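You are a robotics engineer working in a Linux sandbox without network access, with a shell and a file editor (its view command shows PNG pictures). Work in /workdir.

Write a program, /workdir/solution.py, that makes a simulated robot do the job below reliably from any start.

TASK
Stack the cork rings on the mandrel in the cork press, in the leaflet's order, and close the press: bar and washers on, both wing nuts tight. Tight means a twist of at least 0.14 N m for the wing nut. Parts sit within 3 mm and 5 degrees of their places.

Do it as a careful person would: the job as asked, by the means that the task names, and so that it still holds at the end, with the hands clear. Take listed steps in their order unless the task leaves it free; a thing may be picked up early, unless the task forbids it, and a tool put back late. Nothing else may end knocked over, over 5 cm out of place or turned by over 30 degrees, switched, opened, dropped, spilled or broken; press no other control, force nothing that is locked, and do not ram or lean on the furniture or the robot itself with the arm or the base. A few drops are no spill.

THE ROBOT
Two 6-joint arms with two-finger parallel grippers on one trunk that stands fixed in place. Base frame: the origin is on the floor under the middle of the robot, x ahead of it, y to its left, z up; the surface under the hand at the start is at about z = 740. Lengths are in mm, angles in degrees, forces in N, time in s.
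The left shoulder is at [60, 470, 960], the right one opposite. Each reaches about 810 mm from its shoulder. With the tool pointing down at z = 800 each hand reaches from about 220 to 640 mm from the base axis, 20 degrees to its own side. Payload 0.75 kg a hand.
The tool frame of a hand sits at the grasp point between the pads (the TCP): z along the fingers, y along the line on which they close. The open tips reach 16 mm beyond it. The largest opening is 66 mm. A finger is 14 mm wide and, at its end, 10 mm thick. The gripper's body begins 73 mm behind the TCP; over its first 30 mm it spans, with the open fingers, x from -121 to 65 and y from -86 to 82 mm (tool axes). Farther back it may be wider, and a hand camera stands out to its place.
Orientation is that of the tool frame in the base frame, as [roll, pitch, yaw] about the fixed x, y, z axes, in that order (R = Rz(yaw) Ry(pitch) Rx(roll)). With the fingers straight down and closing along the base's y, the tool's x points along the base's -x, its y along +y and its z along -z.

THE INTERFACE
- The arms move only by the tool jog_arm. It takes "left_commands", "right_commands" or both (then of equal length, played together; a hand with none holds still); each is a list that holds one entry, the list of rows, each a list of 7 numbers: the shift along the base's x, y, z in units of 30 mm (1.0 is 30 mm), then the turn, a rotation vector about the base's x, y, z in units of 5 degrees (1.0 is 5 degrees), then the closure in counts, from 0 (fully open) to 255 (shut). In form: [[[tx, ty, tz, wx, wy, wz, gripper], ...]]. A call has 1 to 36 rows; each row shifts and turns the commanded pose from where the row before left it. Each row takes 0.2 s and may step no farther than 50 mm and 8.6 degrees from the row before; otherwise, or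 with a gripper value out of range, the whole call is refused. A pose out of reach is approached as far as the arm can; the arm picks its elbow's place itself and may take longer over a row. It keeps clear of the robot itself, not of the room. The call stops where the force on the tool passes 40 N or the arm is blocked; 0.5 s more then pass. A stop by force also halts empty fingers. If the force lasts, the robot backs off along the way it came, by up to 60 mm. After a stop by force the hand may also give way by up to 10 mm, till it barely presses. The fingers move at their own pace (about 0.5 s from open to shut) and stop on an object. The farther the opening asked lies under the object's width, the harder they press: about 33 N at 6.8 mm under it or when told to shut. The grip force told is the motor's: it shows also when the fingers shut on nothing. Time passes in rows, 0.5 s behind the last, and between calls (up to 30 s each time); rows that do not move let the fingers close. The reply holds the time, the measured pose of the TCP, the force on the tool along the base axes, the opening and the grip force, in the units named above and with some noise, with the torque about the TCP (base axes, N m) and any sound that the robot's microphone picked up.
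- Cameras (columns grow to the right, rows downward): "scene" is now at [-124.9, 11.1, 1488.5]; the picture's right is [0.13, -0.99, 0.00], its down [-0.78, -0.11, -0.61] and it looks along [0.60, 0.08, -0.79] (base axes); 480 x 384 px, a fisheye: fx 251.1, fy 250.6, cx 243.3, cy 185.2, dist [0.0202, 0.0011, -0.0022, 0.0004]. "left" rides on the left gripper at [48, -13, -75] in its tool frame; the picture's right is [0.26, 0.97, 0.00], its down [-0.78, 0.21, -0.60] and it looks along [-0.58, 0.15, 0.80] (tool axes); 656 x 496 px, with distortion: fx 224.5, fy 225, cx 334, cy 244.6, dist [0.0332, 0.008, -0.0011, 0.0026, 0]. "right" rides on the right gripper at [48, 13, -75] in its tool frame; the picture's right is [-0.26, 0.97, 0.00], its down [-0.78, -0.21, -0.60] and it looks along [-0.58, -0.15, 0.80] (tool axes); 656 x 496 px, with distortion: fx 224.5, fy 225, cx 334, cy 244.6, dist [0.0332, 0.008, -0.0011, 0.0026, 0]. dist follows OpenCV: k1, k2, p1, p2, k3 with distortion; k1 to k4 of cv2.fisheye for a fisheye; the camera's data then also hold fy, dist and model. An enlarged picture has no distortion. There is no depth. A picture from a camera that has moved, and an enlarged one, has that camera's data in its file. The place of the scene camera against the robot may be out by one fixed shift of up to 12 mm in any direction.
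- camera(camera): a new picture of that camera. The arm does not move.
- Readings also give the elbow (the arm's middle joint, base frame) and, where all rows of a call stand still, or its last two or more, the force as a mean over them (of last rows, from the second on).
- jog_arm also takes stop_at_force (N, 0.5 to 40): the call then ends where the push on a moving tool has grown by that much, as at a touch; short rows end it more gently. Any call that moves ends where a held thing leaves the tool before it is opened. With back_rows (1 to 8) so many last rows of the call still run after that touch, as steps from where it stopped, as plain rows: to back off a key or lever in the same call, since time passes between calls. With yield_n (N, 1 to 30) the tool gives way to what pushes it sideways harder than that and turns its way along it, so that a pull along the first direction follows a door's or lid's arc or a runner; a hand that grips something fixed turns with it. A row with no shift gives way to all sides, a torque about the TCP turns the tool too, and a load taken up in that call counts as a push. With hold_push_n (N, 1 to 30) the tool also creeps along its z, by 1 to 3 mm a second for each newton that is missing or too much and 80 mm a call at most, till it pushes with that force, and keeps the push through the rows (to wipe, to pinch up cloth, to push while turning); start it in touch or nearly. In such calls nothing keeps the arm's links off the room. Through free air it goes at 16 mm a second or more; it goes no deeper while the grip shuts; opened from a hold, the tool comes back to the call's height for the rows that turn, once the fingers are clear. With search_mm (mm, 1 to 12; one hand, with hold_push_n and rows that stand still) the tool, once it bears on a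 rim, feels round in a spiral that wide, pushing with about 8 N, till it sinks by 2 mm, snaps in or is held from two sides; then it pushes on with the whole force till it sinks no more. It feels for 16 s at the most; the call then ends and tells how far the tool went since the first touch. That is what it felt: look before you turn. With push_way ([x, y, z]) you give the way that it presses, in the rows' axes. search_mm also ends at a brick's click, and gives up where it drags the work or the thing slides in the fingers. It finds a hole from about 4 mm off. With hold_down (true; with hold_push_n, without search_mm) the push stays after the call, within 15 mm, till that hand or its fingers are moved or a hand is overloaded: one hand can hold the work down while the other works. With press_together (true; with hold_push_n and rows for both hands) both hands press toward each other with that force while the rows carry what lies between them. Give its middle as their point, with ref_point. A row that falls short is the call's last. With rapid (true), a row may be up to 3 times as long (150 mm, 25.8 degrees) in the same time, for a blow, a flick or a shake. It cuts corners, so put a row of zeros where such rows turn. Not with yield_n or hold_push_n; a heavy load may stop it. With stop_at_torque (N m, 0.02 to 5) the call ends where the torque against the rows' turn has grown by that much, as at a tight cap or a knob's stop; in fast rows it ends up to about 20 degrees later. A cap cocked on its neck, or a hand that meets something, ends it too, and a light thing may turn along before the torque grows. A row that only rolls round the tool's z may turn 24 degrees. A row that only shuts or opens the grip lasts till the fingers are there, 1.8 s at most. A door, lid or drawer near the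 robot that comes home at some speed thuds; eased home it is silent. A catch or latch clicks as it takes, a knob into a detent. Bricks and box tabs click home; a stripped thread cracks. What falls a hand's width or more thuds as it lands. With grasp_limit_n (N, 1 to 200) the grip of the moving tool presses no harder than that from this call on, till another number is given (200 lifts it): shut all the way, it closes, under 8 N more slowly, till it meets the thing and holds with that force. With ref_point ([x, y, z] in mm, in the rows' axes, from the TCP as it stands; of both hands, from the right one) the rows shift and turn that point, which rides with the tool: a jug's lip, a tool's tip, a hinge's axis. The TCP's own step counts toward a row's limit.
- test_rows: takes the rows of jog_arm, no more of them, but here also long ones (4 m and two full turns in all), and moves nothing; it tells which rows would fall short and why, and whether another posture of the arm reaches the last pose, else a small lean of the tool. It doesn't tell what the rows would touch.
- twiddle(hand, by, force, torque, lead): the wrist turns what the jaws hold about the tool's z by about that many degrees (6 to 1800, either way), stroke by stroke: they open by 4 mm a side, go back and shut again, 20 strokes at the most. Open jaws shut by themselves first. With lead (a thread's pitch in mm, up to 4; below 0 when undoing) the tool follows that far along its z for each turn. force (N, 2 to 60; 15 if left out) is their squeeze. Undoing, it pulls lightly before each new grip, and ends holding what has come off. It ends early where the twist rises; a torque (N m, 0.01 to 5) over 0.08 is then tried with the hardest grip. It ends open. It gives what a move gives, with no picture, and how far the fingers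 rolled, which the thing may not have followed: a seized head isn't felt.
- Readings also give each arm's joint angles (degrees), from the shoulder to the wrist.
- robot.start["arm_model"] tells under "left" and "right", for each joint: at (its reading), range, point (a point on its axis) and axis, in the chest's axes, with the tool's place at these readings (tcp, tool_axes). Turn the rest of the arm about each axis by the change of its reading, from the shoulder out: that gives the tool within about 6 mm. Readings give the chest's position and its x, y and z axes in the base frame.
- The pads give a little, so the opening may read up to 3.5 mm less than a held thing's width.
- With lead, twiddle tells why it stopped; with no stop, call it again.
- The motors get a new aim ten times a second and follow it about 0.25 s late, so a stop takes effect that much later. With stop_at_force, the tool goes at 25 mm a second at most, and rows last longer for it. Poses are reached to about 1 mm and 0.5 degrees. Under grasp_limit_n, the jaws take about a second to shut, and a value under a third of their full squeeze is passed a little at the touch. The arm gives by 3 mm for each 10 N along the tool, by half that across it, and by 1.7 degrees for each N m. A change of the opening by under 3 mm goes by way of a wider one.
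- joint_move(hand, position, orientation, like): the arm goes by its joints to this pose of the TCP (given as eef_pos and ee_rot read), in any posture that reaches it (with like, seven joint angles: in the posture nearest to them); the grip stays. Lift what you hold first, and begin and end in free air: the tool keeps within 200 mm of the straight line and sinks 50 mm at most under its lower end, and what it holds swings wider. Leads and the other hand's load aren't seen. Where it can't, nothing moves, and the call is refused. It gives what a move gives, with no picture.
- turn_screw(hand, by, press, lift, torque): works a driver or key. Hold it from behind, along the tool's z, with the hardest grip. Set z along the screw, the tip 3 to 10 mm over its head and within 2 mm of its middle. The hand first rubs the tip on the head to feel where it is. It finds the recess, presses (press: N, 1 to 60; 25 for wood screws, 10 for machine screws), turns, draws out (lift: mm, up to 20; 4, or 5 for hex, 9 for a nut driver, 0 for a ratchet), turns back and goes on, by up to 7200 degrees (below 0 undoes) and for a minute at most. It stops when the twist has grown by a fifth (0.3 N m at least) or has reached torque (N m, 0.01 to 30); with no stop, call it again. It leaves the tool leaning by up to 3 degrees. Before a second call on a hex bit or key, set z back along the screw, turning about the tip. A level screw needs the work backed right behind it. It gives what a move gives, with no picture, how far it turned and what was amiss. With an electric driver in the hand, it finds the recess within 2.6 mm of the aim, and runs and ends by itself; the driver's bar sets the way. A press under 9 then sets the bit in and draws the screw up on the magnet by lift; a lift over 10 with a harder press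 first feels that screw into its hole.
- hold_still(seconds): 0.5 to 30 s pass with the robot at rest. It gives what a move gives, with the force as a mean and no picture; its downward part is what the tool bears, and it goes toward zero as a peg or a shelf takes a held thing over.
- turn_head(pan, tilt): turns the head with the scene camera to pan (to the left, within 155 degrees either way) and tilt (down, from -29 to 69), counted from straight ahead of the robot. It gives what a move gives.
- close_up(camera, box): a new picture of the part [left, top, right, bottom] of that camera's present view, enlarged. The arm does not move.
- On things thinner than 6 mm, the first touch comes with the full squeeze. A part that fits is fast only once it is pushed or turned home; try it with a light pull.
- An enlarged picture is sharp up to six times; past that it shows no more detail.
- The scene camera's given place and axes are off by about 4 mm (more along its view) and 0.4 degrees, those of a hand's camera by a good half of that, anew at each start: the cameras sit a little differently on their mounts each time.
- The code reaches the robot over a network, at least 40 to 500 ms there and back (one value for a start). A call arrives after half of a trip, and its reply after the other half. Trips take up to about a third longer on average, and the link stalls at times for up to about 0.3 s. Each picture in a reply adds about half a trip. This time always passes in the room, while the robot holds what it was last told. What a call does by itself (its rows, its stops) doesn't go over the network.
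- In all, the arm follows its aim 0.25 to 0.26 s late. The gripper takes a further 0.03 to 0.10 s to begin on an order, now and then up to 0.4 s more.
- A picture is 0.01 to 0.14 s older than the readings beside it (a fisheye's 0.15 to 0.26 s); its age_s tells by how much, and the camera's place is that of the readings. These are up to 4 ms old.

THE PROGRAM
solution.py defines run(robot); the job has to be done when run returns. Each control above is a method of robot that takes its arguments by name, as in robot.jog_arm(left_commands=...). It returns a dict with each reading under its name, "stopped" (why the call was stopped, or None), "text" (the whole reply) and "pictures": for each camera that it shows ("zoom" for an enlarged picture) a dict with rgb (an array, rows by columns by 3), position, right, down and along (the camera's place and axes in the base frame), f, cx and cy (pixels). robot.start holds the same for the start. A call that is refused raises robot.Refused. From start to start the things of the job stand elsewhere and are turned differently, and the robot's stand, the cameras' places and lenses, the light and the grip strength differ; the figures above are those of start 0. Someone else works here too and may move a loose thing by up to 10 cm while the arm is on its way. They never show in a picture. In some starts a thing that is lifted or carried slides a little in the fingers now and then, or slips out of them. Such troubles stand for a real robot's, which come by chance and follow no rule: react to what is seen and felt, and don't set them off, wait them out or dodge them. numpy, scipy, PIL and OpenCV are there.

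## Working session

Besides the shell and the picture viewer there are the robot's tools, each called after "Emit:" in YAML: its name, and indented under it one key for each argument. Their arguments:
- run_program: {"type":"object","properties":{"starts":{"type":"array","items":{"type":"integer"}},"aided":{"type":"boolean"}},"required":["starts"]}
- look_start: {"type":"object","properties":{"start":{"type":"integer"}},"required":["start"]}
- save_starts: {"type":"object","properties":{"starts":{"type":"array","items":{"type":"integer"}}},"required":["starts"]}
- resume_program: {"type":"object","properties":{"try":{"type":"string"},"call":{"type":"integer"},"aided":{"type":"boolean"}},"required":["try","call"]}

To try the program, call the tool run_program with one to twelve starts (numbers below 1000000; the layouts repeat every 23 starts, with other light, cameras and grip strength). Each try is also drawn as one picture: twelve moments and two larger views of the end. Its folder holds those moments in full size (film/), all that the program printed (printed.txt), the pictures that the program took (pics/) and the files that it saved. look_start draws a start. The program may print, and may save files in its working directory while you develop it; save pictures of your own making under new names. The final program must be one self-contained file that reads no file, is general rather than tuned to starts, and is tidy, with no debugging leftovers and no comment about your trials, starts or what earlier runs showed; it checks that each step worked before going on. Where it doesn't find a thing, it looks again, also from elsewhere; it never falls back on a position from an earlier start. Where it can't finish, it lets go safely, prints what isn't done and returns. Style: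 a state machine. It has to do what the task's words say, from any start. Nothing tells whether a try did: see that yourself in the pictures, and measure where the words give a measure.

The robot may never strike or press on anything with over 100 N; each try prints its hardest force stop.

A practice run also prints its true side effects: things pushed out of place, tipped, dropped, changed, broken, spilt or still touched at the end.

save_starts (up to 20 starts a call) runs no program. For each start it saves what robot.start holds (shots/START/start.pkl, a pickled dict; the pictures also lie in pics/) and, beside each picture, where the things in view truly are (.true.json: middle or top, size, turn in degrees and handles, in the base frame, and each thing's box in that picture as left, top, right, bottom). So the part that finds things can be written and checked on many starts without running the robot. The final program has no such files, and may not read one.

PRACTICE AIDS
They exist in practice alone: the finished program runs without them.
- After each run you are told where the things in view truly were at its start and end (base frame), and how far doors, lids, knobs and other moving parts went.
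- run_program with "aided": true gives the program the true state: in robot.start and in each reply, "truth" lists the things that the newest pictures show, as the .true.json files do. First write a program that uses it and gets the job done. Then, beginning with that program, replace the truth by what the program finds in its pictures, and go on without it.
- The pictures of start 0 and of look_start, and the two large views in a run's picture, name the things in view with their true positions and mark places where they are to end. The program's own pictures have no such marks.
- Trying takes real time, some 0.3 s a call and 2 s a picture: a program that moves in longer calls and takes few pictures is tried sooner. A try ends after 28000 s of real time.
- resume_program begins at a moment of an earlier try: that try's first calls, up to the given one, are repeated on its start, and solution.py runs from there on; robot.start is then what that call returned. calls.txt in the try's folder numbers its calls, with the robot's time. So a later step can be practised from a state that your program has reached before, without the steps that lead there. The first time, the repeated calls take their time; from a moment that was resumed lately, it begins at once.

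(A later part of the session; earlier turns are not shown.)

```bash
cd /workdir; cat src/e_kinematics.py; cat src/f_arm.py | head -150
```

```text
# ---------------------------------------------------------------------------------------------
# The arm's kinematics, and how its true pose differs from its readings.
# ---------------------------------------------------------------------------------------------

SIDES = {"left": 1, "right": -1}
UPPER_ARM, FOREARM, HAND = np.array([59.55, 0, 300]), 300.0, 199.7
JOINT_LOW, JOINT_HIGH = np.array([-100, -95, 26, -160, 15, -165]), np.array([100, 68, 170, 160, 118, 165])


def shoulder(side):
    return np.array([60.0, 470.0 * SIDES[side], 960.0])


def links(side, q):
    """The frames of the upper arm, the forearm and the tool at the joint angles q."""
    upper = frame(shoulder(side), rot_z(q[0]) @ rot_y(q[1]))
    fore = upper @ frame(UPPER_ARM, rot_y(q[2]) @ rot_z(q[3]))
    return upper, fore, fore @ frame(FOREARM * UP, rot_y(q[4]) @ rot_z(q[5])) @ frame(HAND * UP)


def forward(side, q):
    return links(side, q)[2]


def solve(side, pose):
    """The joint angles for a tool pose; the arm stretched toward it if it is out of reach."""
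    wrist = pose[:3, 3] - HAND * pose[:3, 2] - shoulder(side)
    a, d = np.linalg.norm(UPPER_ARM), np.linalg.norm(wrist)
    lean = angle_between(wrist, UP)
    inner, outer = (math.degrees(math.acos(max(-1, min(1, (u * u + d * d - v * v) / (2 * u * d)))))
                    for u, v in ((a, FOREARM), (FOREARM, a)))
    pitch = lean - inner - angle_between(UPPER_ARM, UP)
    hand = (rot_z(heading(wrist)) @ rot_y(lean + outer)).T @ pose[:3, :3]
    return np.array([heading(wrist), pitch, lean + outer - pitch, heading(hand[:, 2]),
                     angle_between(hand[:, 2], UP), heading([-hand[2, 0], hand[2, 1]])])


def strain(q, leeway=0):
    """What a posture costs: near zero when it is easy, infinite beyond the joints' ranges."""
    slack = np.minimum(q - JOINT_LOW, JOINT_HIGH - q) + leeway
    if slack.min() < 0:
        return np.inf
    return np.exp(-slack / 8).sum() + 2 * np.exp(-slack[2] / 12) + (q[3] / 150) ** 2 + (q[5] / 220) ** 2


def pointing(azimuth, tilt):
    """Tool axes that point down and, by tilt, toward the azimuth, with the hand's camera trailing."""
    return rot_z(azimuth) @ rot_y(180 - tilt)


class Calibration:
    """A Kalman filter for where one hand and its camera truly are, given the arm's readings."""

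    OFFSET, SAG, BASE, MOUNT, LOCAL = (slice(6 * k, 6 * k + 6) for k in range(5))
    SPREAD = np.array([3, 3, 3, 3, 3, 3, 0.01, 0.6, 0.8, 2, 2, 2, 12, 12, 8, 0.2, 0.2, 0.01,
                       2.5, 2.5, 2.5, 0.22, 0.22, 0.22, 0.6, 0.6, 0.6, 0.15, 0.15, 0.15])
    PICTURE_NOISE = np.diag([0.4, 0.4, 0.4, 0.1, 0.1, 0.1]) ** 2

    def __init__(self, side, mount):
        self.side, self.mount = side, mount
        self.x, self.covariance = np.zeros(30), np.diag(self.SPREAD ** 2)
        self.posture = np.zeros(6)

    def weight_torques(self, q):
        upper, fore, tool = links(self.side, q)
        wrist = apply(fore, FOREARM * UP)
        pitch_axis = (tool[:3, :3] @ rot_z(-q[5]))[:, 1]
        joints = [(upper[:3, 3], upper[:3, 1]), (fore[:3, 3], upper[:3, 1]),
                  (wrist, fore[:3, 2]), (wrist, pitch_axis), (wrist, tool[:3, 2])]
        masses = [(apply(tool, [-20, 0, -110]), 0.7), ((fore[:3, 3] + wrist) / 2, 0.6),
                  (apply(upper, UPPER_ARM / 2), 0.8)]
        return np.array([0] + [sum(0.0098 * mass * (axis[1] * (place - point)[0] - axis[0] * (place - point)[1])
                                   for place, mass in masses[:count])
                               for (point, axis), count in zip(joints, (3, 2, 1, 1, 1))])

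    def tool(self, q, x=None):
        """The true tool pose at the joint readings q."""
        x = self.x if x is None else x
        pose = forward(self.side, q + x[self.OFFSET] + x[self.SAG] * self.weight_torques(q))
        base = frame(shoulder(self.side))
        return nudged(nudged(base, x[self.BASE]) @ inverse(base) @ pose, x[self.LOCAL] * self.kinship(q))

    def camera(self, q, x=None):
        x = self.x if x is None else x
        return self.tool(q, x) @ nudged(self.mount, x[self.MOUNT])

    def joints(self, pose, rounds=4):
        """The joint readings at which the tool truly has that pose."""
        q = solve(self.side, pose)
        for _ in range(rounds):
            q = solve(self.side, nudged(forward(self.side, q), difference(pose, self.tool(q))))
        return q

    def kinship(self, q):
        """How much of the small error that was last seen still holds at the posture q."""
        return np.exp(-np.sum(((q - self.posture) / 45) ** 2))

    def expect(self, q):
        """Move on to the posture q: the camera's slope by the parameters and its pose's covariance."""
        kept = np.ones(30)
        kept[self.LOCAL], self.posture = min(self.kinship(q), 0.97), q
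        self.x = self.x * kept
        self.covariance = self.covariance * np.outer(kept, kept) + np.diag((1 - kept ** 2) * self.SPREAD ** 2)
        camera = self.camera(q)
        slope = jacobian(lambda x: difference(self.camera(q, x), camera), self.x, np.full(30, 0.01))[1]
        return slope, slope @ self.covariance @ slope.T + self.PICTURE_NOISE

    def learn(self, slope, miss, noise):
        gain = self.covariance @ slope.T @ np.linalg.inv(slope @ self.covariance @ slope.T + noise)
        self.x = self.x + gain @ miss
        self.covariance = self.covariance - gain @ slope @ self.covariance

    def register_mount(self, items, offsets):
        """Learn from (view, finger) pairs, each finger at its offset from the tool; tells whether they fit."""
        view, fits = items[0][0], []
        _, pixels, normals = map(np.concatenate, zip(*(view.outline(shape, offset)
                                                       for (_, shape), offset in zip(items[:2], offsets))))
        peak = np.subtract(cv2.minMaxLoc(blur(view.votes(pixels, normals, 90), 3))[3], 90)
        across = -self.mount[:3, :2] @ peak / view.scale(np.zeros(3))
        for depth in (-4, 0, 4):
            guess = np.r_[across + depth * self.mount[:3, 2], 0, 0, 0]
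            fit = snap(items, lambda x: [self.mount @ inverse(nudged(self.mount, guess + x)) @ offset
                                         for offset in offsets], [3, 3, 3, 0.2, 0.2, 0.2], (14, 9, 6, 4, 3, 2))
            fits.append((fit, guess + fit.x))
        fit, mount = max(fits, key=lambda f: f[0].score)
        if fit.score > 0.4:
            self.learn(np.eye(30)[self.MOUNT], mount - self.x[self.MOUNT],
                       np.linalg.inv(fit.information / 20 + 1e-3 * np.eye(6)))
        return fit.score > 0.4

    def register(self, view, q, landmarks, solids):
        """Learn from a wide picture of known things, if they are recognised.

        Gives the small motion that still takes them to where this picture shows them, or None.
        """
        slope, covariance = self.expect(q)
        view.pose = self.camera(q)
        fit, pose = find_camera(view, covariance, landmarks, solids)
        if fit is None:
            return None
        noise = np.linalg.inv(fit.information / 12 + 1e-4 * np.eye(6)) + self.PICTURE_NOISE
        miss = difference(pose, view.pose)
        if miss @ np.linalg.solve(covariance + noise, miss) > 60:
            return None
        self.learn(slope, miss, noise)
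        view.pose = self.camera(q)
        return view.pose @ inverse(pose)


def find_camera(view, covariance, landmarks, solids):
    """The camera pose, within that covariance, from which the landmarks meet the picture's edges."""
    seen = [(thing, view.outline(thing.shape, thing.pose, solids, border=25)) for thing in landmarks]
    seen = [(thing, outline) for thing, outline in seen if len(outline[0]) > 10]
    if not seen:
        return None, None
    points = np.concatenate([apply(thing.pose, outline[0]) for thing, outline in seen]) - view.eye
    a, b = np.concatenate([outline[2] for _, outline in seen]).T
    chance = np.random.default_rng(0)
    some = chance.permutation(len(points))[:300]
    points, twice = points[some], np.c_[a * a - b * b, 2 * a * b][some]
    root = np.linalg.cholesky(covariance).T
    doubt = np.radians(np.sqrt(np.trace(covariance[3:, 3:]))) * view.focal[0]
    trials, start = np.zeros((1, 6)), view.pose
    for blurring, spread, count in ((3, 1.2, 8000), (2, 3 / doubt, 3000), (1, 1.5 / doubt, 1500))[int(doubt < 4):]:
        if doubt > 1.5:
            spread = 1.2 if len(trials) == 1 else min(spread, 0.5)
            trials = trials[chance.integers(len(trials), size=count)] + spread * chance.normal(size=(count, 6)) @ root
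            grain, scores = blur(view.grain, blurring), []
            for lot in np.split(trials, count // 250):
                axes = Rotation.from_rotvec(lot[:, 3:], degrees=True).as_matrix() @ start[:3, :3]
                met = view.sample(grain, view.pixel((points - lot[:, None, :3]) @ axes))
                scores.extend(np.maximum((met * twice).sum(2), 0).sum(1))
            trials = trials[np.argsort(scores)[:-41:-1]]
    sigma, fits = 2 * np.sqrt(np.diag(covariance)), []
    for trial in trials[:30:10]:
        view.pose = nudged(start, trial)
        fit = snap([(view, thing.shape) for thing, _ in seen],
                   lambda x: [view.pose @ inverse(nudged(view.pose, x)) @ thing.pose for thing, _ in seen],
                   sigma, (4, 2.5, 1.5) if doubt > 4 else (2, 1.5), solids)
        fits.append((fit, nudged(view.pose, fit.x)))
    view.pose = start
    fit, pose = max(fits, key=lambda f: f[0].evidence)
    return (fit, pose) if fit.score > 0.33 and fit.count > 80 else (None, None)


# ---------------------------------------------------------------------------------------------
# One arm: its body, its motions and its camera.
# ---------------------------------------------------------------------------------------------

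WIDEST, TIP = 66.0, 16.0


def block(xs, ys, zs):
    return Shape(1).box(xs, ys, zs, drawn=False).solids[0]


def finger_shape(side):
    """A finger in the tool's axes, with the inner edge of its tip at y = 0."""
    def section(back):
        xs, ys = (-1.5 - 0.357 * back, 8.5 + 0.193 * back), (0.101 * back - 0.1, min(1.6 + 0.451 * back, 26))
        return np.array([(xs[i], side * ys[k], TIP - back) for i, k in ((0, 0), (1, 0), (1, 1), (0, 1))])

    tip, near, pocket = section(0), section(22), np.array([2.25, side * 1.7, -1.74])
    shape = Shape(1.0).draw(segment(tip[0], tip[1], 0.8), *(segment(tip[k], near[k], 1) for k in range(3)),
                            *(segment(pocket, pocket + 0.6 * (near[k] - tip[k]), 1.3) for k in range(2)))
    shape.solids.append(Solid(np.concatenate([tip, section(54), section(72), section(72) - 17 * UP])))
    return shape


FINGERS = {side: finger_shape(side) for side in (-1, 1)}
# The pads make a fingertip blunter to the touch than it looks.
PAD_X, PAD_THICKNESS = (-6.0, 8.3), 8.4
PADDED = {side: Solid([*shape.solids[0].corners, *((x, side * PAD_THICKNESS, TIP) for x in PAD_X), (PAD_X[0], 0, TIP)])
          for side, shape in FINGERS.items()}
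HAND_BODY = [block((-35, 30), (-84, 84), (-105, -73)), block((28, 65), (-30, 30), (-100, -73)),
             block((-121, -35), (-32, 32), (-160, -97)), block((-40, 35), (-45, 45), (-225, -105))]
FOREARM_BODY = block((-30, 30), (-35, 35), (0, FOREARM))


def fingers(tool, opening, padded=True):
    return [(PADDED[side] if padded else shape.solids[0]).at(tool @ frame([0, side * opening / 2, 0]))
            for side, shape in FINGERS.items()]


class Obstacles:
    """Solids to be kept clear of."""

    def __init__(self, solids):
        self.solids = solids
        self.low, self.high = (np.array([getattr(s, end) for s in self.solids]).reshape(-1, 3)
                               for end in ("low", "high"))

    def distance(self, solid, enough, heeded=True):
        """The solid's distance from the nearest of those heeded, up to enough."""
        near = (np.maximum(self.low - solid.high, solid.low - self.high) < enough).all(1) & heeded
        return min([enough, *(solid.gap(self.solids[k]) for k in np.flatnonzero(near))])

    def gap(self, solid, enough, floor=True):
        """The solid's distance from them and the table, up to enough; without floor, all under it is ignored."""
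        above = solid.low[2] - TABLE
        return min(above if floor or above < -1 else enough,
                   self.distance(solid, enough, floor | (self.high[:, 2] > solid.low[2] + 1)))

    def finger_room(self, tool, opening, enough=20, floor=True):
        return min(self.gap(solid, enough, floor) for solid in fingers(tool, opening))

    def body_room(self, side, tool, enough=25):
        forearm = FOREARM_BODY.at(links(side, solve(side, tool))[1])
        return min(self.gap(solid, enough) for solid in (forearm, *(solid.at(tool) for solid in HAND_BODY)))

    def room(self, side, tool, opening, enough):
        return self.finger_room(tool, opening, enough), self.body_room(side, tool, enough)


# The robot's platform, and the other arm when it is parked.
OWN_BODY = {side: Obstacles([block((-200, 190), (-700, 700), (600, 835)),
                             block((-60, 170), (-350 * sign, -560 * sign), (835, 1300)),
                             block((-100, 360), (-350 * sign, -560 * sign), (1060, 1450))])
            for side, sign in SIDES.items()}


def cramped(side, q, least=6):
    """Whether the arm would come so near to the robot's own body that it refuses to move."""
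    _, fore, tool = links(side, q)
    body = (FOREARM_BODY.at(fore), *(solid.at(tool) for solid in HAND_BODY), *fingers(tool, WIDEST))
    return any(OWN_BODY[side].distance(solid, least) < least for solid in body)


def effort(side, q):
    """What a posture costs; infinite if the arm can't take it."""
    cost = strain(q)
    return np.inf if cost < np.inf and cramped(side, q) else cost


class Arm:
    """Moves one hand to true poses. The joints stick, so their slack is tracked and taken up."""

    SLACK = np.array([0.12, 0.95, 0.4, 0.1, 0.13, 0.13])
    SAG = np.array([2.5, 5, 6, 6, 5, 6])   # the most that a free joint rests off its command
    FREE, PRESSING = 5, 7                  # the most bearing in free air, and the least that is sure to be a touch

    def __init__(self, robot, side):
        self.robot, self.side = robot, side
        self.read(robot.start)
        self.lens = View.of(robot.start["pictures"][side])
        self.calibration = Calibration(side, inverse(forward(side, self.q)) @ self.lens.pose)
        self.aim = forward(side, self.q)   # the commanded pose
        self.slack, self.closure = np.zeros(6), 0
        self.mounted = False               # whether the camera's place on the hand is known
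        self.load, self.width = None, 0    # the thing in the fingers, in the tool's frame, and its width there

    def read(self, reply):
        self.angles = reply[f"{self.side}_joint angles"]
        self.q = np.array(self.angles, float)[[0, 1, 3, 4, 5, 6]]
        self.q[[0, 3, 5]] *= -SIDES[self.side]
        self.opening, self.squeeze = reply[f"{self.side}_opening"], reply[f"{self.side}_finger_force"]
        self.force = np.array(reply.get(f"{self.side}_mean force", reply[f"{self.side}_wrist_force"]))
        self.torque = np.array(reply[f"{self.side}_ft_torque"])
        self.stopped = reply.get("stopped")

    @property
    def pose(self):
        return self.calibration.tool(self.q)

    @property
    def held(self):
        """The thing in the fingers, in the base frame."""
        return Thing(self.load.kind, self.pose @ self.load.pose)

    @property
    def holding(self):
        return self.load is not None and max(self.width - 4, 0.8) < self.opening < self.width + 1.5

    @property
    def bearing(self):
        """The downward push that the shoulder's motor gives, its friction included, in N."""
        upper, _, tool = links(self.side, self.q)
        arm = (tool[:3, 3] - upper[:3, 3]) / 1000
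        return -(np.cross(arm, self.force) + self.torque) @ upper[:3, 1] / np.hypot(*arm[:2])

    def jog(self, steps, **options):
        """Play steps (shift in mm, turn in degrees) of the commanded pose; tells whether all were played."""
        rows = [[*map(float, np.divide(step, [30, 30, 30, 5, 5, 5])), self.closure] for step in steps]
        for lot in np.array_split(np.arange(len(rows)), -(-len(rows) // 36)):
            self.read(self.robot.jog_arm(**{f"{self.side}_commands": [[rows[k] for k in lot]]}, **options))
            if self.stopped:
                self.aim, self.slack = forward(self.side, self.q), np.zeros(6)
                return False
            for k in lot:
                self.aim = nudged(self.aim, steps[k])
        return True

    def anchor(self):
        """In free air, command the aim outright: from then on it is known exactly, until a stop."""
        angles = Rotation.from_matrix(self.aim[:3, :3]).as_euler("xyz", degrees=True)
```

```bash
cd /workdir; cat src/f_arm.py | tail -n +151
```

```text
        self.read(self.robot.joint_move(hand=self.side, position=self.aim[:3, 3].tolist(),
                                        orientation=angles.tolist(), like=list(self.angles)))

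    def relax(self):
        """Bring the commands to the middle of the joints' slack, where the arm doesn't creep."""
        middle = forward(self.side, solve(self.side, self.aim) - self.slack)
        self.jog([difference(middle, self.aim)])
        self.slack = np.zeros(6)

    def roll(self, angle, pace=23, **options):
        """Turn the last joint alone, by about pace degrees a row."""
        count = int(abs(angle) / pace) + 1
        return self.jog([np.r_[0, 0, 0, self.aim[:3, 2] * angle / count]] * count, **options)

    def follow(self, postures, rest=2, touch=False, **options):
        """Go through these postures, one to a row, each joint's command leading it by its slack.

        With touch the shoulder keeps what it has fallen behind, and so presses a little harder each time.
        """
        start, lead, aim, steps = self.q, self.slack, self.aim, []
        sag = np.clip(wrap(solve(self.side, aim) - start - lead), -self.SAG, self.SAG)
        low, high = -self.SLACK, self.SLACK.copy()
        if touch:
            high[1] = max(high[1], lead[1])
        for before, posture in zip([start, *postures], postures):
            lead = np.clip(lead + 25 * (posture - before), low, high)
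            last, aim = aim, forward(self.side, posture + sag + lead)
            step = difference(aim, last)
            parts = int(max(np.linalg.norm(step[:3]) / 48, np.linalg.norm(step[3:]) / 8.4)) + 1
            steps += [step / parts] * parts
        done = self.jog(steps + [np.zeros(6)] * rest, **options)
        if done:
            behind = lead + postures[-1] - self.q
            moved = np.abs(self.q - start) > 0.25
            self.slack = behind if touch else np.where(moved, lead, np.clip(behind, -self.SLACK, self.SLACK))
            record(self, start, postures, lead, touch)
        return done

    @staticmethod
    def eased(count):
        share = np.arange(1, count + 1) / count
        return 0.3 * share + 0.7 * share * share * (3 - 2 * share)

    def swing_to(self, q, pace=30):
        """Go straight in joint space, by about pace mm a row."""
        way = difference(forward(self.side, q), forward(self.side, self.q))
        length = max(np.linalg.norm(way[:3]), 5 * np.linalg.norm(way[3:]), 3 * np.abs(q - self.q).max())
        return self.follow([self.q + share * (q - self.q) for share in self.eased(int(length / pace) + 2)])

    def line(self, pose, pace, eased=True):
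        """The postures on the straight way to a true tool pose, about pace mm apart."""
        start = forward(self.side, self.q)
        way = difference(forward(self.side, self.calibration.joints(pose)), start)
        count = int(max(np.linalg.norm(way[:3]), 3 * np.linalg.norm(way[3:])) / pace) + 1
        shares = self.eased(count) if eased else np.arange(1, count + 1) / count
        return [solve(self.side, nudged(start, share * way)) for share in shares]

    def glide(self, pose, pace=8, **options):
        return self.follow(self.line(pose, pace, not options), **options)

    def rub(self, pose):
        """Go straight to a true tool pose, pressing down lightly all the way."""
        return self.follow([q + np.eye(6)[1] for q in (self.q, *self.line(pose, 4, False))])

    def levers(self, point, rise):
        """The joint changes for a unit nudge of a point of the hand, sparing the sticky joints."""
        def travel(q):
            return difference(forward(self.side, q) @ frame(point), forward(self.side, self.q) @ frame(point))

        yaw = 8 if self.load and self.load.kind == "bar" else 1
        weights = np.array([10, 10, 10 * rise, 1, 1, yaw])[:, None]
        free = [0, 1, 3, 4, 5] if rise else [0, 3, 4, 5]
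        slope = jacobian(travel, self.q, np.full(6, 0.01))[1][:, free] * weights
        change = np.zeros((6, 6))
        change[free] = np.linalg.solve(slope.T @ slope + 0.3 * np.eye(len(free)), (slope * weights).T)
        return change

    def fall(self, point):
        """How a point of the hand moves for each degree that the shoulder alone lowers it."""
        return apply(self.calibration.tool(self.q + np.eye(6)[1]), point) - apply(self.pose, point)

    def sink(self, nudge, point, press=0):
        """Nudge a point of the hand softly downward, wrist first; the shoulder then presses so many mm farther."""
        change = self.levers(point, True) @ nudge
        down = np.eye(6)[1] * max(change[1] - press / self.fall(point)[2], 0)
        change[1] = 0
        return self.follow([self.q + change + share * down for share in np.linspace(0, 1, int(down[1] / 0.25) + 2)],
                           touch=True)

    def set_down(self, pose, point):
        """From just above, bring a point of the hand down on what lies under its place in that pose."""
        press = 2.5 + 4.5 * (span(pose[:3, 3], shoulder(self.side)) / 600) ** 2
        return self.sink(np.r_[apply(pose, point) - apply(self.pose, point), 0, 0, 0], point, press)

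    def settle(self, pose, point=(0, 0, 0), level=0.5, height=1.0, tries=8):
        """Bring the hand to a true pose, with that point of it to within level and height mm, unless it touches."""
        for _ in range(tries):
            miss = difference(pose @ frame(point), self.pose @ frame(point))
            if np.linalg.norm(miss[:3]) > 4 or np.linalg.norm(miss[3:]) > 1.6:
                done = self.glide(pose, 5)
            elif np.hypot(*miss[:2]) > level or abs(miss[2]) > height:
                done = self.follow([self.q + self.levers(point, abs(miss[2]) > 0.6 * height) @ miss])
            else:
                return True
            if not done or self.bearing > self.PRESSING:
                return False
        return np.linalg.norm(miss[:3]) < 2 * (level + height)

    def grip(self, opening):
        """Set the fingers' opening; 0 shuts them on whatever is between them."""
        self.closure = int(round(255 * np.clip(1 - opening / WIDEST, 0, 1)))
        return self.jog([np.zeros(6)] * 4)

    def clear_way(self, a, b, ends, obstacles, margin):
        """Whether the hand and its load keep clear from posture a to b; near the ends, less room will do."""
        length = 8 * np.abs(b - a)[:3].max() + 3 * np.abs(b - a)[3:].max()
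        for share in np.linspace(0, 1, int(length / min(15, 2 * margin)) + 2):
            q = a + share * (b - a)
            tool = self.calibration.tool(q)
            need = min(margin, 0.25 * min(np.linalg.norm(tool[:3, 3] - end) for end in ends) - 2)
            load = Thing(self.load.kind, tool @ self.load.pose).solids if self.load else []
            if (min(*obstacles.room(self.side, tool, self.opening, margin),
                    *(obstacles.gap(solid, margin) for solid in load)) < need
                    or cramped(self.side, q, min(need + 2, 8))):
                return False
        return True

    def raised(self, q, z, drawn_in=0):
        """A posture like q with the tool at least at the height z, drawn in as far as that takes."""
        tool = forward(self.side, q)
        inward = unit((shoulder(self.side) - tool[:3, 3]) * [1, 1, 0])
        for back in range(drawn_in, 300, 20):
            above = solve(self.side, shifted(tool, max(z - tool[2, 3], 0) * UP + back * inward))
            if above[2] > JOINT_LOW[2] + 5:
                break
        if np.abs(above - q)[[3, 5]].max() > 60:
            above[[3, 5]] = q[[3, 5]]
        return np.clip(above, JOINT_LOW, JOINT_HIGH)

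    def lifts(self, q):
        """Ways from a posture up into free air: none, straight up, or first to one side."""
        ways = [[self.raised(q, z, back)] for z in (830, 900, 990, 1060, 1130) for back in (0, 100)]
        for way in range(0, 360, 30):
            aside = solve(self.side, shifted(forward(self.side, q), rot_z(way) @ [90, 0, 40]))
            if strain(aside, 2) < np.inf and np.abs(aside - q).max() < 45:
                ways.append([aside, self.raised(aside, 1020)])
        return [[]] + ways

    def route(self, goal, obstacles):
        """The shortest of a few ways up, over and down to the goal posture that keeps clear."""
        ends = [self.calibration.tool(q)[:3, 3] for q in (self.q, goal)]

        @cache
        def clear(a, b, margin):
            return self.clear_way(np.array(a), np.array(b), ends, obstacles, margin)

        def length(way):
            return np.linalg.norm(np.diff(way, axis=0) * [1, 1, 1, 0.4, 0.4, 0.3], axis=1).sum() + 5 * len(way)

        ways = sorted(([self.q, *up, *down[::-1], goal] for up, down in product(self.lifts(self.q), self.lifts(goal))),
                      key=length)
        for margin in (25, 12, 5):
            for way in ways:
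                legs = [(tuple(a), tuple(b)) for a, b in zip(way, way[1:])]
                if all(clear(*leg, margin) for leg in (legs[-1], *legs)):
                    return way[1:]
        return None

    def travel(self, pose, obstacles):
        """Go to a true tool pose through free air, halting shortly before it; tells whether the hand got there."""
        way = self.route(self.calibration.joints(pose), obstacles)
        if way is None:
            return False
        before = [self.q, *way][-2]
        if np.abs(way[-1] - before).max() > 25:
            way.insert(-1, 0.2 * before + 0.8 * way[-1])
        if not all(self.swing_to(q, 22 if self.load else 30) for q in way):
            return False
        return self.off(pose) < 4 or self.off(pose) < 45 and self.glide(pose) and self.off(pose) < 10

    def off(self, pose):
        return np.linalg.norm(pose[:3, 3] - self.pose[:3, 3])

    def look(self, points=None, border=0):
        """A picture from the hand: wide, or enlarged to hold these points and border mm round them."""
        self.lens.pose = self.calibration.camera(self.q)
        if points is None:
            view = View.of(self.robot.camera(camera=self.side)["pictures"][self.side])
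        else:
            pixels, size = self.lens.project(points), np.array(self.lens.rgb.shape[1::-1])
            extent = np.ptp(pixels, axis=0) + 2 * border * self.lens.scale(np.mean(points, 0))
            half = size / 2 * np.clip((extent / size).max(), 1 / 5, 0.8)
            middle = np.clip((pixels.min(0) + pixels.max(0)) / 2, half, size - half)
            box = [int(round(value)) for value in (*(middle - half), *(middle + half))]
            view = View.of(self.robot.close_up(camera=self.side, box=box)["pictures"]["zoom"])
        view.pose = self.lens.pose
        view.blinds = fingers(self.pose, self.opening, False) + (self.held.solids if self.load and points is None else [])
        return view

    def find_fingers(self):
        """Learn how the camera sits on the hand from how it sees the fingertips."""
        items, offsets = [], []
        for opening in (26, WIDEST):
            self.grip(opening)
            view = self.look(apply(self.pose, [[0, -opening / 2, 0], [0, opening / 2, 0]]), 22)
            view.pose, view.blinds = self.calibration.mount, []
            items += [(view, shape) for shape in FINGERS.values()]
            offsets += [frame([0, side * self.opening / 2, 0]) for side in FINGERS]
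        return self.calibration.register_mount(items, offsets)
```

```bash
cd /workdir; cat src/g_plan.py
```

```text
# ---------------------------------------------------------------------------------------------
# Choosing how to take a part, how to set it down and where to look from.
# ---------------------------------------------------------------------------------------------

CORNER = np.array([8.5, 0, TIP])   # the fingertips' corner on the camera's side
ALL_ROUND = tuple(range(0, 360, 10))


@dataclass(frozen=True)
class Hold:
    """A way to hold a part."""
    kind: str
    tilt: float               # of the fingers from the part's axis
    price: float              # what speaks against it
    width: float
    height: float             # of the fingertips' corner over the part's underside
    turns: tuple = ALL_ROUND  # about the part's axis
    aside: float = 0          # how far from the axis, toward the wrist
    firm: bool = True         # whether it will do for fitting the part

    def grip(self, turn=None, higher=0):
        """The tool's pose in the part's frame."""
        lift, axes, size = self.height + higher, pointing(0, self.tilt), HEIGHT[self.kind]
        behind = min(-5 * axes[0, 0], 0.35 * abs(size - lift) / math.tan(math.radians(max(self.tilt, 1))))
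        return (frame(axes=rot_z(self.turns[0] if turn is None else turn))
                @ frame([-behind - self.aside, 0, lift - size / 2] - axes @ CORNER, axes))

    def levels(self, part):
        """What it costs to take the part so much higher up than the hold says."""
        return {-2.5: 0, 0: 0.5} if part.kind == "washer" and part.tilt > 6 else LEVELS[part.kind]

    def skews(self, part):
        """By how much the shutting fingers may turn the part."""
        return (0, -15, 15, -30, 30, -42, 42) if part.kind == "nut" and self.width < 20 and part.tilt < 10 else (0,)


class Pinch(Hold):
    """A nut that lies on its side, held by the tips of its wings; the tilt is from the vertical."""

    def grip(self, turn=None, higher=0):
        return (frame(9.55 * UP, ON_SIDE["nut"][:3, :3].T @ pointing(turn, self.tilt))
                @ frame([-np.interp(self.tilt, (-15, 15), (PAD_X[0] + 1.7, PAD_X[1] - 1.7)), 0, 3.3 - TIP]))

    def levels(self, part):
        return {0: 0}


def holds(kind, prices, *more):
    return [Hold(kind, tilt, price, *more) for tilt, price in prices.items()]


RING_TILTS = {0: 0.2, 15: 0, 25: 0, 34: 0.1, 43: 0.4, 49: 0.8, 58: 1.5}
HOLDS = {
    "mandrel": holds("mandrel", {25: 0.2, 35: 0, 43: 0, 55: 0.2, 70: 0.6}, 6.3, 50),
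    "bar": (holds("bar", {0: 0, 12: 0, 24: 0.1, 34: 0.3, 43: 0.7}, 30, 3, (-90, 90))
            + holds("bar", {12: 0.9, 24: 0.9, 34: 1.0, 43: 1.4}, 30, 3, (-90, 90), 25)
            + holds("bar", {0: 1.5, 15: 1.5, 30: 1.5, 43: 1.8}, 30, 3, (-90, 90), 55, False)
            + holds("bar", {0: 1.5, 15: 1.5, 30: 1.5}, 30, 3, (-90, 90), -55, False)),
    "washer": holds("washer", {0: 0, 10: 0.1, 20: 0.4, 30: 1.0, 40: 2.0}, 23.8, 0),
    "nut": (holds("nut", {0: 0, 10: 0.1, 20: 0.3, 30: 0.8, 40: 1.3, 49: 2}, 14.8, 1.2, (0, 180))
            + holds("nut", {0: 1.2, 15: 1.2, 30: 1.2, 43: 1.5}, 3.4, 9.5, (0, 180), 10, False)
            + holds("nut", {0: 1.5, 15: 1.5, 30: 1.5, 43: 1.8}, 37.4, 9, (-90, 90), 0, False)),
    **{kind: holds(kind, RING_TILTS, 31.7, 2 if HEIGHT[kind] > 10 else 0.7) for kind in RINGS}}
# Pinches in which a nut can be set upright, and those in which it can only be laid down another way round.
RIGHTING = [Pinch("nut", tilt, price, 37.4, 0, (turn,), 0, False)
            for turn, tilt, price in ((90, 50, 0), (90, 46, 0.5), (-90, -42, 0.2), (-90, -38, 0.6))]
SHIFTING = [Pinch("nut", tilt, 0, 37.4, 0, (-90, 90), 0, False) for tilt in (-20, 0, 20, 40)]
LEVELS = {"mandrel": {0: 0}, "washer": {0: 0}, "nut": {0: 0, 3: 0.5}, "bar": {0: 0, 3: 0.5, 6.5: 1.1},
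          **{kind: {0: 0, 3: 0.5, 6.5: 1.3} if HEIGHT[kind] > 10 else {0: 0, 1.5: 0.4, 3: 1} for kind in RINGS}}
ON_SIDE = {"nut": frame(8.6 * UP, rot([120, 0, 0])), "mandrel": frame(ROD * UP, rot_y(90))}


@dataclass(frozen=True, eq=False)
class Seat:
    """Where a part is to be put, and how far above that it meets its rod or hole, if any."""
    pose: np.ndarray
    depth: float = 0
    turns: tuple = ALL_ROUND

    def at(self, height, turn=0):
        return self.pose @ frame(height * UP, rot_z(turn))

    def moved(self, motion):
        return Seat(motion @ self.pose, self.depth, self.turns)


@dataclass(frozen=True, eq=False)
class Carry:
    """Taking a part to its seat in the press or, failing that, to a handier spot on the table."""
    arm: Arm
    part: Thing
    hold: Hold
    grip: np.ndarray   # the tool's pose in the part's frame, as it is held
    skew: float        # by how much the shutting fingers turn the part
    opening: float
    grounded: bool     # whether the fingertips have to touch what the part lies on
    seat: Seat = None

    @property
    def key(self):
        return self.arm.side, self.hold

    def tool(self, part):
        return part.pose @ frame(axes=rot_z(self.skew)) @ self.grip

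    def room(self, part, obstacles):
        """How much room the open fingers have as they close in on the part; none if they'd miss the ground."""
        if self.grounded and obstacles.finger_room(self.tool(part), self.opening) > 4:
            return -1
        return min(obstacles.finger_room(approach(part.kind, self.tool(part), share), self.opening, floor=False)
                   for share in (0, 0.3))


@dataclass(frozen=True, eq=False)
class Drag:
    """Drawing a part along the table with the shut fingertips pressed on it, best with a corner in its bore."""
    arm: Arm
    part: Thing
    axes: np.ndarray
    aside: np.ndarray   # where the part is pressed, from the middle of its top
    shift: np.ndarray = None
    key, opening = "drag", 0

    @property
    def point(self):
        """The lowest point of the shut fingertips."""
        return np.array([np.interp(-self.axes[2, 0], (-0.12, 0.12), PAD_X),
                         np.interp(-self.axes[2, 1], (-0.12, 0.12), (-PAD_THICKNESS, PAD_THICKNESS)), TIP])

    def tool(self, part):
        return frame(apply(part.pose, HEIGHT[part.kind] / 2 * UP) + self.aside - self.axes @ self.point, self.axes)

    def end(self, tool):
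        """Where the drag takes the hand from that pose; it turns along with the arm."""
        start = apply(tool, self.point)
        outward = start - shoulder(self.arm.side)
        return frame(start + self.shift, rot_z(heading(outward + self.shift) - heading(outward))) @ shifted(tool, -start)


def backed(tool, distance):
    return tool @ frame(-distance * UP)


def approach(kind, tool, share=1):
    """The tool's pose before it closes in on a part."""
    if kind == "mandrel":
        return backed(tool, 45 * share)
    return shifted(tool, 35 * share * unit(UP - tool[2, 1] * tool[:3, 1]))


def finger_cost(room):
    return np.inf if room < 0.5 else 2 * np.exp(-room / 2.5)


def body_cost(room):
    return np.inf if room < 4 else 4 * np.exp(-room / 7)


def cheapest(options, extra=lambda option: 0):
    """The best of (cost, option) pairs, once the dear extra cost is added: (cost, option)."""
    best = (np.inf, None)
    for cost, option in sorted(options, key=itemgetter(0)):
        if cost >= best[0]:
            break
        best = min(best, (cost + extra(option), option), key=itemgetter(0))
    return best


def best_posture(arm, options, extra):
    """The best of (price, tool pose, option) triples, with the arm's strain and the extra cost: (cost, option)."""
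    def rest(item):
        least, tool, option = item
        cost = effort(arm.side, arm.calibration.joints(tool, 1)) - least
        return cost + extra(tool, option) if cost < np.inf else cost

    cost, item = cheapest([(price + least, (least, tool, option)) for price, tool, option in options
                           for least in [strain(solve(arm.side, tool), 7)]], rest)
    return cost, item and item[2]


def plan_pick(arm, part, hold, obstacles):
    """The best way for this arm to take the part in that hold: (cost, grasp)."""
    if span(part.place, shoulder(arm.side)) > 830:
        return np.inf, None
    grasps = {}

    def extra(tool, choice):
        turn, skew = choice
        start = approach(part.kind, tool)
        cost = body_cost(min(obstacles.body_room(arm.side, pose) for pose in (tool, start)))
        if cost + effort(arm.side, arm.calibration.joints(start, 1)) == np.inf:
            return np.inf
        width = max(hold.width, 30 * math.sin(math.radians(abs(skew))) + 4 * bool(skew))
        more, grasps[choice] = cheapest(
            [(price + 0.2 * (7 - play), Carry(arm, part, hold, hold.grip(turn, higher), skew, width + 2 * play,
                                              hold.height + higher == 0))
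             for higher, price in hold.levels(part).items() for play in (7, 4, 2.5)],
            lambda grasp: finger_cost(grasp.room(part, obstacles)))
        return cost + more

    options = [((skew / 36) ** 2, part.pose @ hold.grip(turn + skew), (turn, skew))
               for turn in hold.turns for skew in hold.skews(part)]
    cost, choice = best_posture(arm, [option for option in options if option[1][2, 2] < -0.5], extra)
    return cost, grasps.get(choice)


def released(width):
    """The fingers' opening when they have let go of a part of that width."""
    return width + (11 if width > 25 else 16)


def descent(side, hold, grip, seat, turn, obstacles):
    """How near to its seat the hand can bring the part, and what that costs: (cost, height)."""
    best, crowding = (np.inf, None), 0
    for height in np.linspace(seat.depth, 0, math.ceil(seat.depth / 12) + 1):
        tool = seat.at(height, turn) @ grip
        room = obstacles.finger_room(tool, released(hold.width), floor=False) - 3 * (hold.kind in RINGS)
        crowding = max(crowding, finger_cost(room) + body_cost(obstacles.body_room(side, tool)))
        cost = crowding + effort(side, solve(side, tool)) / 4
        if cost == np.inf:
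            break
        if height == 0 or hold.kind in RINGS and height < seat.depth:
            best = min(best, (cost + (height / 80) ** 2, height))
    return best


def plan_place(arm, hold, grip, seat, obstacles):
    """The best turn about its axis with which to bring the part to its seat: (cost, turn)."""
    return best_posture(arm, [(0, seat.at(seat.depth + 20 * bool(seat.depth), turn) @ grip, turn) for turn in seat.turns],
                        lambda _, turn: descent(arm.side, hold, grip, seat, turn, obstacles)[0])


def laid(kind, grip, spot):
    """The grip as it counts for laying a part on a spot: if the hand is too low, the part drops the last bit."""
    excess = angle_between(grip[:3, 2], -UP) - (48 if grip[2, 0] < 0 else 38)
    leaning = excess > 3 and spot.pose[2, 2] > 0.5
    lean = frame(axes=rot(leaning * excess * unit(np.cross(grip[:3, 2], -UP))))
    solids = Thing(kind, spot.pose @ lean).solids + fingers(spot.pose @ lean @ grip, 0)
    return shifted(lean @ grip, (TABLE - min(solid.low[2] for solid in solids)) * spot.pose[2, :3])


def hand_cost(arm, tool, opening, obstacles):
    return finger_cost(obstacles.finger_room(tool, opening)) + body_cost(obstacles.body_room(arm.side, tool))


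def plan_hook(arm, part, obstacles):
    """The best way for this arm to press its fingertips on the part: (cost, drag)."""
    wings = Obstacles(part.solids[1:])

    def crowding(tool, _):
        cost = hand_cost(arm, tool, 0, obstacles)
        if cost == np.inf or any(wings.distance(solid, 1) < -1 for solid in fingers(tool, 0)):
            return np.inf
        return max(cost, hand_cost(arm, shifted(tool, 35 * UP), 0, obstacles))

    outward = heading(part.place - shoulder(arm.side))
    stances = [pointing(outward + azimuth, tilt) @ rot_z(roll) for azimuth in range(-90, 91, 10)
               for tilt in range(0, 53, 4) for roll in range(-105, 106, 15)]
    for asides in ([0 * UP], circle(8, 0 * UP, 6)[:, 0])[:1 + (part.kind == "washer")]:
        drags = [Drag(arm, part, axes, aside) for axes in stances for aside in asides]
        cost, drag = best_posture(arm, [(np.exp(-np.abs(drag.axes[2, :2]).min() / 0.15), drag.tool(part), drag)
                                        for drag in drags], crowding)
        if drag:
            break
    return cost, drag


def plan_look(arm, point, distance, obstacles):
    """The best tool pose from which to see a point that far ahead of the fingers: (cost, pose)."""
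    around = point + circle(12, 4 * UP, 6)[:, 0]

    def extra(pose, _):
        eye = (pose @ arm.calibration.mount)[:3, 3]
        hidden = np.any([solid.hides(eye, around) for solid in obstacles.solids if solid.high[2] > TABLE + 20], 0)
        return body_cost(min(obstacles.room(arm.side, pose, WIDEST, 40)) - 10) + 6 * hidden.mean()

    poses = [backed(frame(point, pointing(azimuth, tilt)), distance)
             for azimuth in ALL_ROUND[::3] for tilt in (0, 15, 30, 45)]
    return best_posture(arm, [(1 + pose[2, 2], pose, pose) for pose in poses], extra)


def on_side(part):
    return part.kind == "nut" and part.tilt > 60


def variants(part):
    """The frames in which a part may be taken: a round one with its y level, a lying one from either end."""
    if part.kind == "bar":
        poses = [max((part.pose @ frame(axes=rot_y(turn)) for turn in (0, 180)), key=lambda pose: pose[2, 2])]
    elif part.kind == "nut":
        poses = [part.pose @ frame(axes=rot_z(180 * (on_side(part) and part.pose[2, 1] < 0)))]
    else:
        poses = [part.pose @ frame(axes=rot_y(turn)) for turn in (0, 180)[:1 + (part.tilt > 60)]]
        poses = [pose @ frame(axes=rot_z(heading(pose[2, :2]))) for pose in poses]
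    return [Thing(part.kind, pose, part.score) for pose in poses]


# ---------------------------------------------------------------------------------------------
# What is known of the table and of the things on it, and the moves that this allows.
# ---------------------------------------------------------------------------------------------

ORDER = ("mandrel", "burl", "burl", "red", "plain", "plain", "plain", "green", "plain", "plain", "plain",
         "red", "burl", "bar", "washer", "washer", "nut", "nut")
ROD_TOP = BLOCK_TOP - HOLE_DEPTH + HEIGHT["mandrel"]
RELAY_PRICE, DRAG_PRICE = 1.0, 2.0


class Bench:
    def __init__(self, outline, fixtures, loose):
        self.outline, self.fixtures, self.loose, self.placed = outline, fixtures, loose, []
        self.press = fixtures[0]
        left, right = max(outline[:, 1].max(), 660), min(outline[:, 1].min(), -660)
        self.walls = [block((-200, 900), ys, (TABLE, 1500)) for ys in ((right - 200, right), (left, left + 200))]
        self.failures = Counter()   # of each kind of move, since the last part was fitted
        self.phantoms = []          # parts that weren't there when the hand came for them
        self.unsure = []            # a part that was let go of in the press and hasn't been seen there yet

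    @property
    def things(self):
        return self.fixtures + self.placed + self.unsure + self.loose

    @property
    def kind(self):
        return ORDER[len(self.placed)]

    @property
    def candidates(self):
        return [part for part in self.loose if part.kind == self.kind]

    @property
    def missing(self):
        return lacking(ORDER, self.placed + self.loose)

    def others(self, part):
        return [thing for thing in self.things if span(thing.place, part.place) > 0.01]

    def forget(self, part):
        self.loose = [thing for thing in self.loose if span(thing.place, part.place) > 0.01]

    def note(self, part):
        """Take in a part that a hand has seen, set down on what is under it; gives it as noted."""
        pose = part.pose if part.tilt > 4 else frame(part.place, swing(part.pose[:3, 2], UP) @ part.pose[:3, :3])
        self.loose.append(rested(Thing(part.kind, pose, part.score), part.place + UP, solids_of(self.things), 3, 3))
        return self.loose[-1]

    def disproved(self, part):
        return sum(t.kind == part.kind and span(t.place, part.place) < 6 for t in self.phantoms) > (part.score > 0.7)

    def update(self, found):
        """Take in a new survey; of the parts that it doesn't show, keep as many as are lacking."""
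        old, self.loose = self.loose, [part for part in found if not self.disproved(part)]
        for part in old:
            if part.kind in self.missing and all(span(part.place, thing.place) > 15 for thing in self.loose):
                self.loose.append(part)

    def flat(self, kind, point):
        """A part lying flat under that point."""
        return rested(Thing(kind, frame([*point[:2], TABLE + 12])), np.r_[point[:2], 2000], solids_of(self.fixtures))

    def likely_places(self, hints):
        """Where to look for missing parts: at the hints, in the scene camera's blind spots, then all round."""
        board = next((thing for thing in self.fixtures if thing.kind == "parts board"), self.press)
        stand = apply(board.pose, STAND)
        first = [*hints[:1], *apply(self.press.pose, [[55, -50, 0], [55, 50, 0]]), stand + 35 * unit(stand * [1, 1, 0]),
                 *hints[1:4]]
        middle = (board.place + first[0]) / 2
        return ([np.r_[point[:2], TABLE + 4] for point in first]
                + sorted((point + 4 * UP for point in self.grid(45, 10)
                          if min(span(point, shoulder(side)) for side in SIDES) < 740), key=lambda p: span(p, middle)))

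    def obstacles(self, but=None):
        return Obstacles(solids_of(self.others(but) if but else self.things) + self.walls)

    def inside(self, point):
        """How far that point is from the table's edges."""
        return cv2.pointPolygonTest(np.float32(self.outline[:, :2]), (float(point[0]), float(point[1])), True)

    def grid(self, step, border):
        points = [np.array([x, y, TABLE]) for x in range(260, 720, step) for y in range(-750, 751, step)]
        return [point for point in points if self.inside(point) > border]

    def seats(self):
        """Where the next part may go."""
        kind = self.kind
        level = BLOCK_TOP + sum(HEIGHT[thing.kind] for thing in self.placed if thing.kind in (*RINGS, "bar"))
        level += {"mandrel": -HOLE_DEPTH, "nut": HEIGHT["washer"]}.get(kind, 0)
        mouth = BLOCK_TOP if kind == "mandrel" else ROD_TOP if kind in RINGS else STUD_TOP
        poses = [self.press.pose @ frame([0, y, level + HEIGHT[kind] / 2]) for y in (-STUD_Y, STUD_Y)]
        if kind not in ("washer", "nut"):
            poses = [self.press.pose @ frame((level + HEIGHT[kind] / 2) * UP)]
        elif self.placed[-1].kind == kind:
            poses = [max(poses, key=lambda pose: span(pose[:3, 3], self.placed[-1].place))]
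        return [Seat(pose, mouth - level, (0, 180) if kind == "bar" else ALL_ROUND) for pose in poses]

    def spots(self, kind, arm, lying=False):
        """Free spots on the table for a part, upright or on its side, from the handiest for this arm on."""
        obstacles, spots = self.obstacles(), []
        rest = ON_SIDE[kind] if lying else frame(HEIGHT[kind] / 2 * UP)
        period, ahead, turns = ((360, 90, (0,)) if kind == "nut" and lying else
                                {"nut": (180, 0, (0, 180)), "bar": (180, 90, (0, 180)),
                                 "mandrel": (360, 180, ALL_ROUND)}.get(kind, (1, 0, ALL_ROUND)))
        for point in self.grid(30, 50):
            way = point - shoulder(arm.side)
            distance = np.hypot(*way[:2])
            for yaw in range(0, period, 30) if distance < 640 else ():
                pose = frame(point, rot_z(yaw)) @ rest
                room = obstacles.gap(Thing(kind, shifted(pose, UP)).solids[0], 50, floor=False)
                if room > (30 if kind == "nut" else 15):
                    spots.append((((distance - 500) / 120) ** 2 + abs(point[1]) / 200 + (50 - room) / 20
                                  + (wrap(heading(way) - yaw - ahead, period) / 60) ** 2, Seat(pose, 0, turns)))
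        return [seat for _, seat in sorted(spots, key=itemgetter(0))]

    def price(self, arm, hold):
        return hold.price + 1.5 * self.failures[arm.side, hold]

    def servings(self, arms):
        """What it costs each arm to bring the next part to each seat in each hold: (cost, (arm, hold, seat))."""
        obstacles = self.obstacles()
        options = [(self.price(arm, hold) + plan_place(arm, hold, hold.grip(), seat, obstacles)[0], (arm, hold, seat))
                   for arm in arms for hold in HOLDS[self.kind] if hold.firm for seat in self.seats()]
        return [option for option in options if option[0] < np.inf]

    def grasps(self, arms, part, ways=None):
        """The best grasp for each arm and each way to hold the part: (cost, grasp)."""
        obstacles, ways = self.obstacles(part), ways or (RIGHTING if on_side(part) else HOLDS[part.kind])
        return [(cost + self.price(arm, hold), grasp) for arm in arms for hold in ways
                for variant in variants(part) for cost, grasp in [plan_pick(arm, variant, hold, obstacles)] if grasp]

    def direct(self, parts, servings):
        """The cheapest way to bring one of the parts straight to the press: (cost, carry)."""
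        carries = {}

        def extra(option):
            part, (arm, hold, seat) = option
            cost, grasp = plan_pick(arm, part, hold, self.obstacles(part))
            carries[option] = grasp and replace(grasp, seat=seat)
            return cost

        parts = [variant for part in parts for variant in variants(part)]
        cost, option = cheapest([(cost, (part, serving)) for cost, serving in servings for part in parts], extra)
        return cost, carries.get(option)

    def relay(self, grasps, spots, onward):
        """The cheapest way to carry a part, in one of the grasps, to one of the spots: (cost, carry)."""
        carries = []

        def laying(grasp):
            grip = laid(grasp.part.kind, grasp.grip, spot)
            return plan_place(grasp.arm, grasp.hold, grip, spot, self.obstacles(grasp.part))[0]

        for rank, spot in enumerate(spots[:150] if grasps else ()):
            if rank > 5 and cheapest(carries)[1]:
                break
            cost, grasp = cheapest(grasps, laying)
            if grasp:
                carries.append((RELAY_PRICE + cost + onward(Thing(grasp.part.kind, spot.pose)), replace(grasp, seat=spot)))
        return cheapest(carries)

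    def turn_about(self, arms, nut):
        """The cheapest way to lay a nut, still on its side, so that it can be set upright: (cost, carry)."""
        grasps = self.grasps(arms, nut, SHIFTING)
        spots = self.spots("nut", cheapest(grasps)[1].arm, True) if grasps else []
        cost, carry = self.relay(grasps, spots, lambda moved: cheapest(self.grasps(arms, moved))[0])
        return cost + RELAY_PRICE + 4, carry

    def drags(self, hook, obstacles):
        """The drags from that hook that keep clear of the obstacles: in each direction the longest, and a few more."""
        arm, part = hook.arm, hook.part
        for way in range(0, 360, 15):
            clear = []
            for length in range(10, 151, 10):
                drag = replace(hook, shift=length * rot_z(way)[:, 0])
                tool, moved = drag.end(hook.tool(part)), Thing(part.kind, shifted(part.pose, drag.shift + UP / 2))
                if (effort(arm.side, arm.calibration.joints(tool, 1)) + hand_cost(arm, tool, 0, obstacles) == np.inf
                        or obstacles.gap(moved.solids[0], 5, floor=False) < min(length / 10 - 2, 4)
                        or self.inside(moved.place) < 40):
                    break
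                clear.append(drag)
            yield from clear[:0:-4]

    def drag(self, arms, part):
        """The cheapest way to draw a part to where it can be taken, or at least into the open: (cost, drag)."""
        obstacles, options = self.obstacles(part), []
        for arm in arms if part.kind not in ("mandrel", "bar") and part.tilt < 42 else ():
            cost, hook = plan_hook(arm, part, obstacles)
            if hook:
                options += [(cost + np.linalg.norm(drag.shift) / 150, drag) for drag in self.drags(hook, obstacles)]

        def onward(drag):
            moved = self.flat(part.kind, part.place + drag.shift)
            gain = span(moved.place, self.press.place) - span(part.place, self.press.place)
            return min(12 - gain / 30, cheapest([(hold.price, (arm, hold)) for arm in arms for hold in HOLDS[part.kind]],
                                                lambda way: plan_pick(way[0], moved, way[1], obstacles)[0])[0])

        cost, drag = cheapest(options, onward)
        return cost + DRAG_PRICE + 2 * (part.kind == "nut") + self.failures[Drag.key], drag

    def next_move(self, arms, busy):
        """The best Carry or Drag for the part whose turn it is, or None; the busy arm is preferred."""
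        parts = self.candidates
        servings = [(cost + 0.3 * (serving[0] is not busy), serving) for cost, serving in self.servings(arms)]
        if not servings:
            return None
        least, (server, _, _) = cheapest(servings)
        moves = [self.direct(parts, servings)]
        if cheapest(moves)[0] > least + 2:
            grasps = [grasp for part in parts for grasp in self.grasps(arms, part)]
            moves.append(self.relay(grasps, self.spots(self.kind, server), lambda part: self.direct([part], servings)[0]))
        for part in parts:
            if cheapest(moves)[0] > least + 5:
                cost, move = (self.turn_about if on_side(part) else self.drag)(arms, part)
                moves.append((cost + least, move))
        log('move', self.kind, cheapest(moves)[0], np.array([m[0] for m in moves]), least)
        return cheapest(moves)[1]
```

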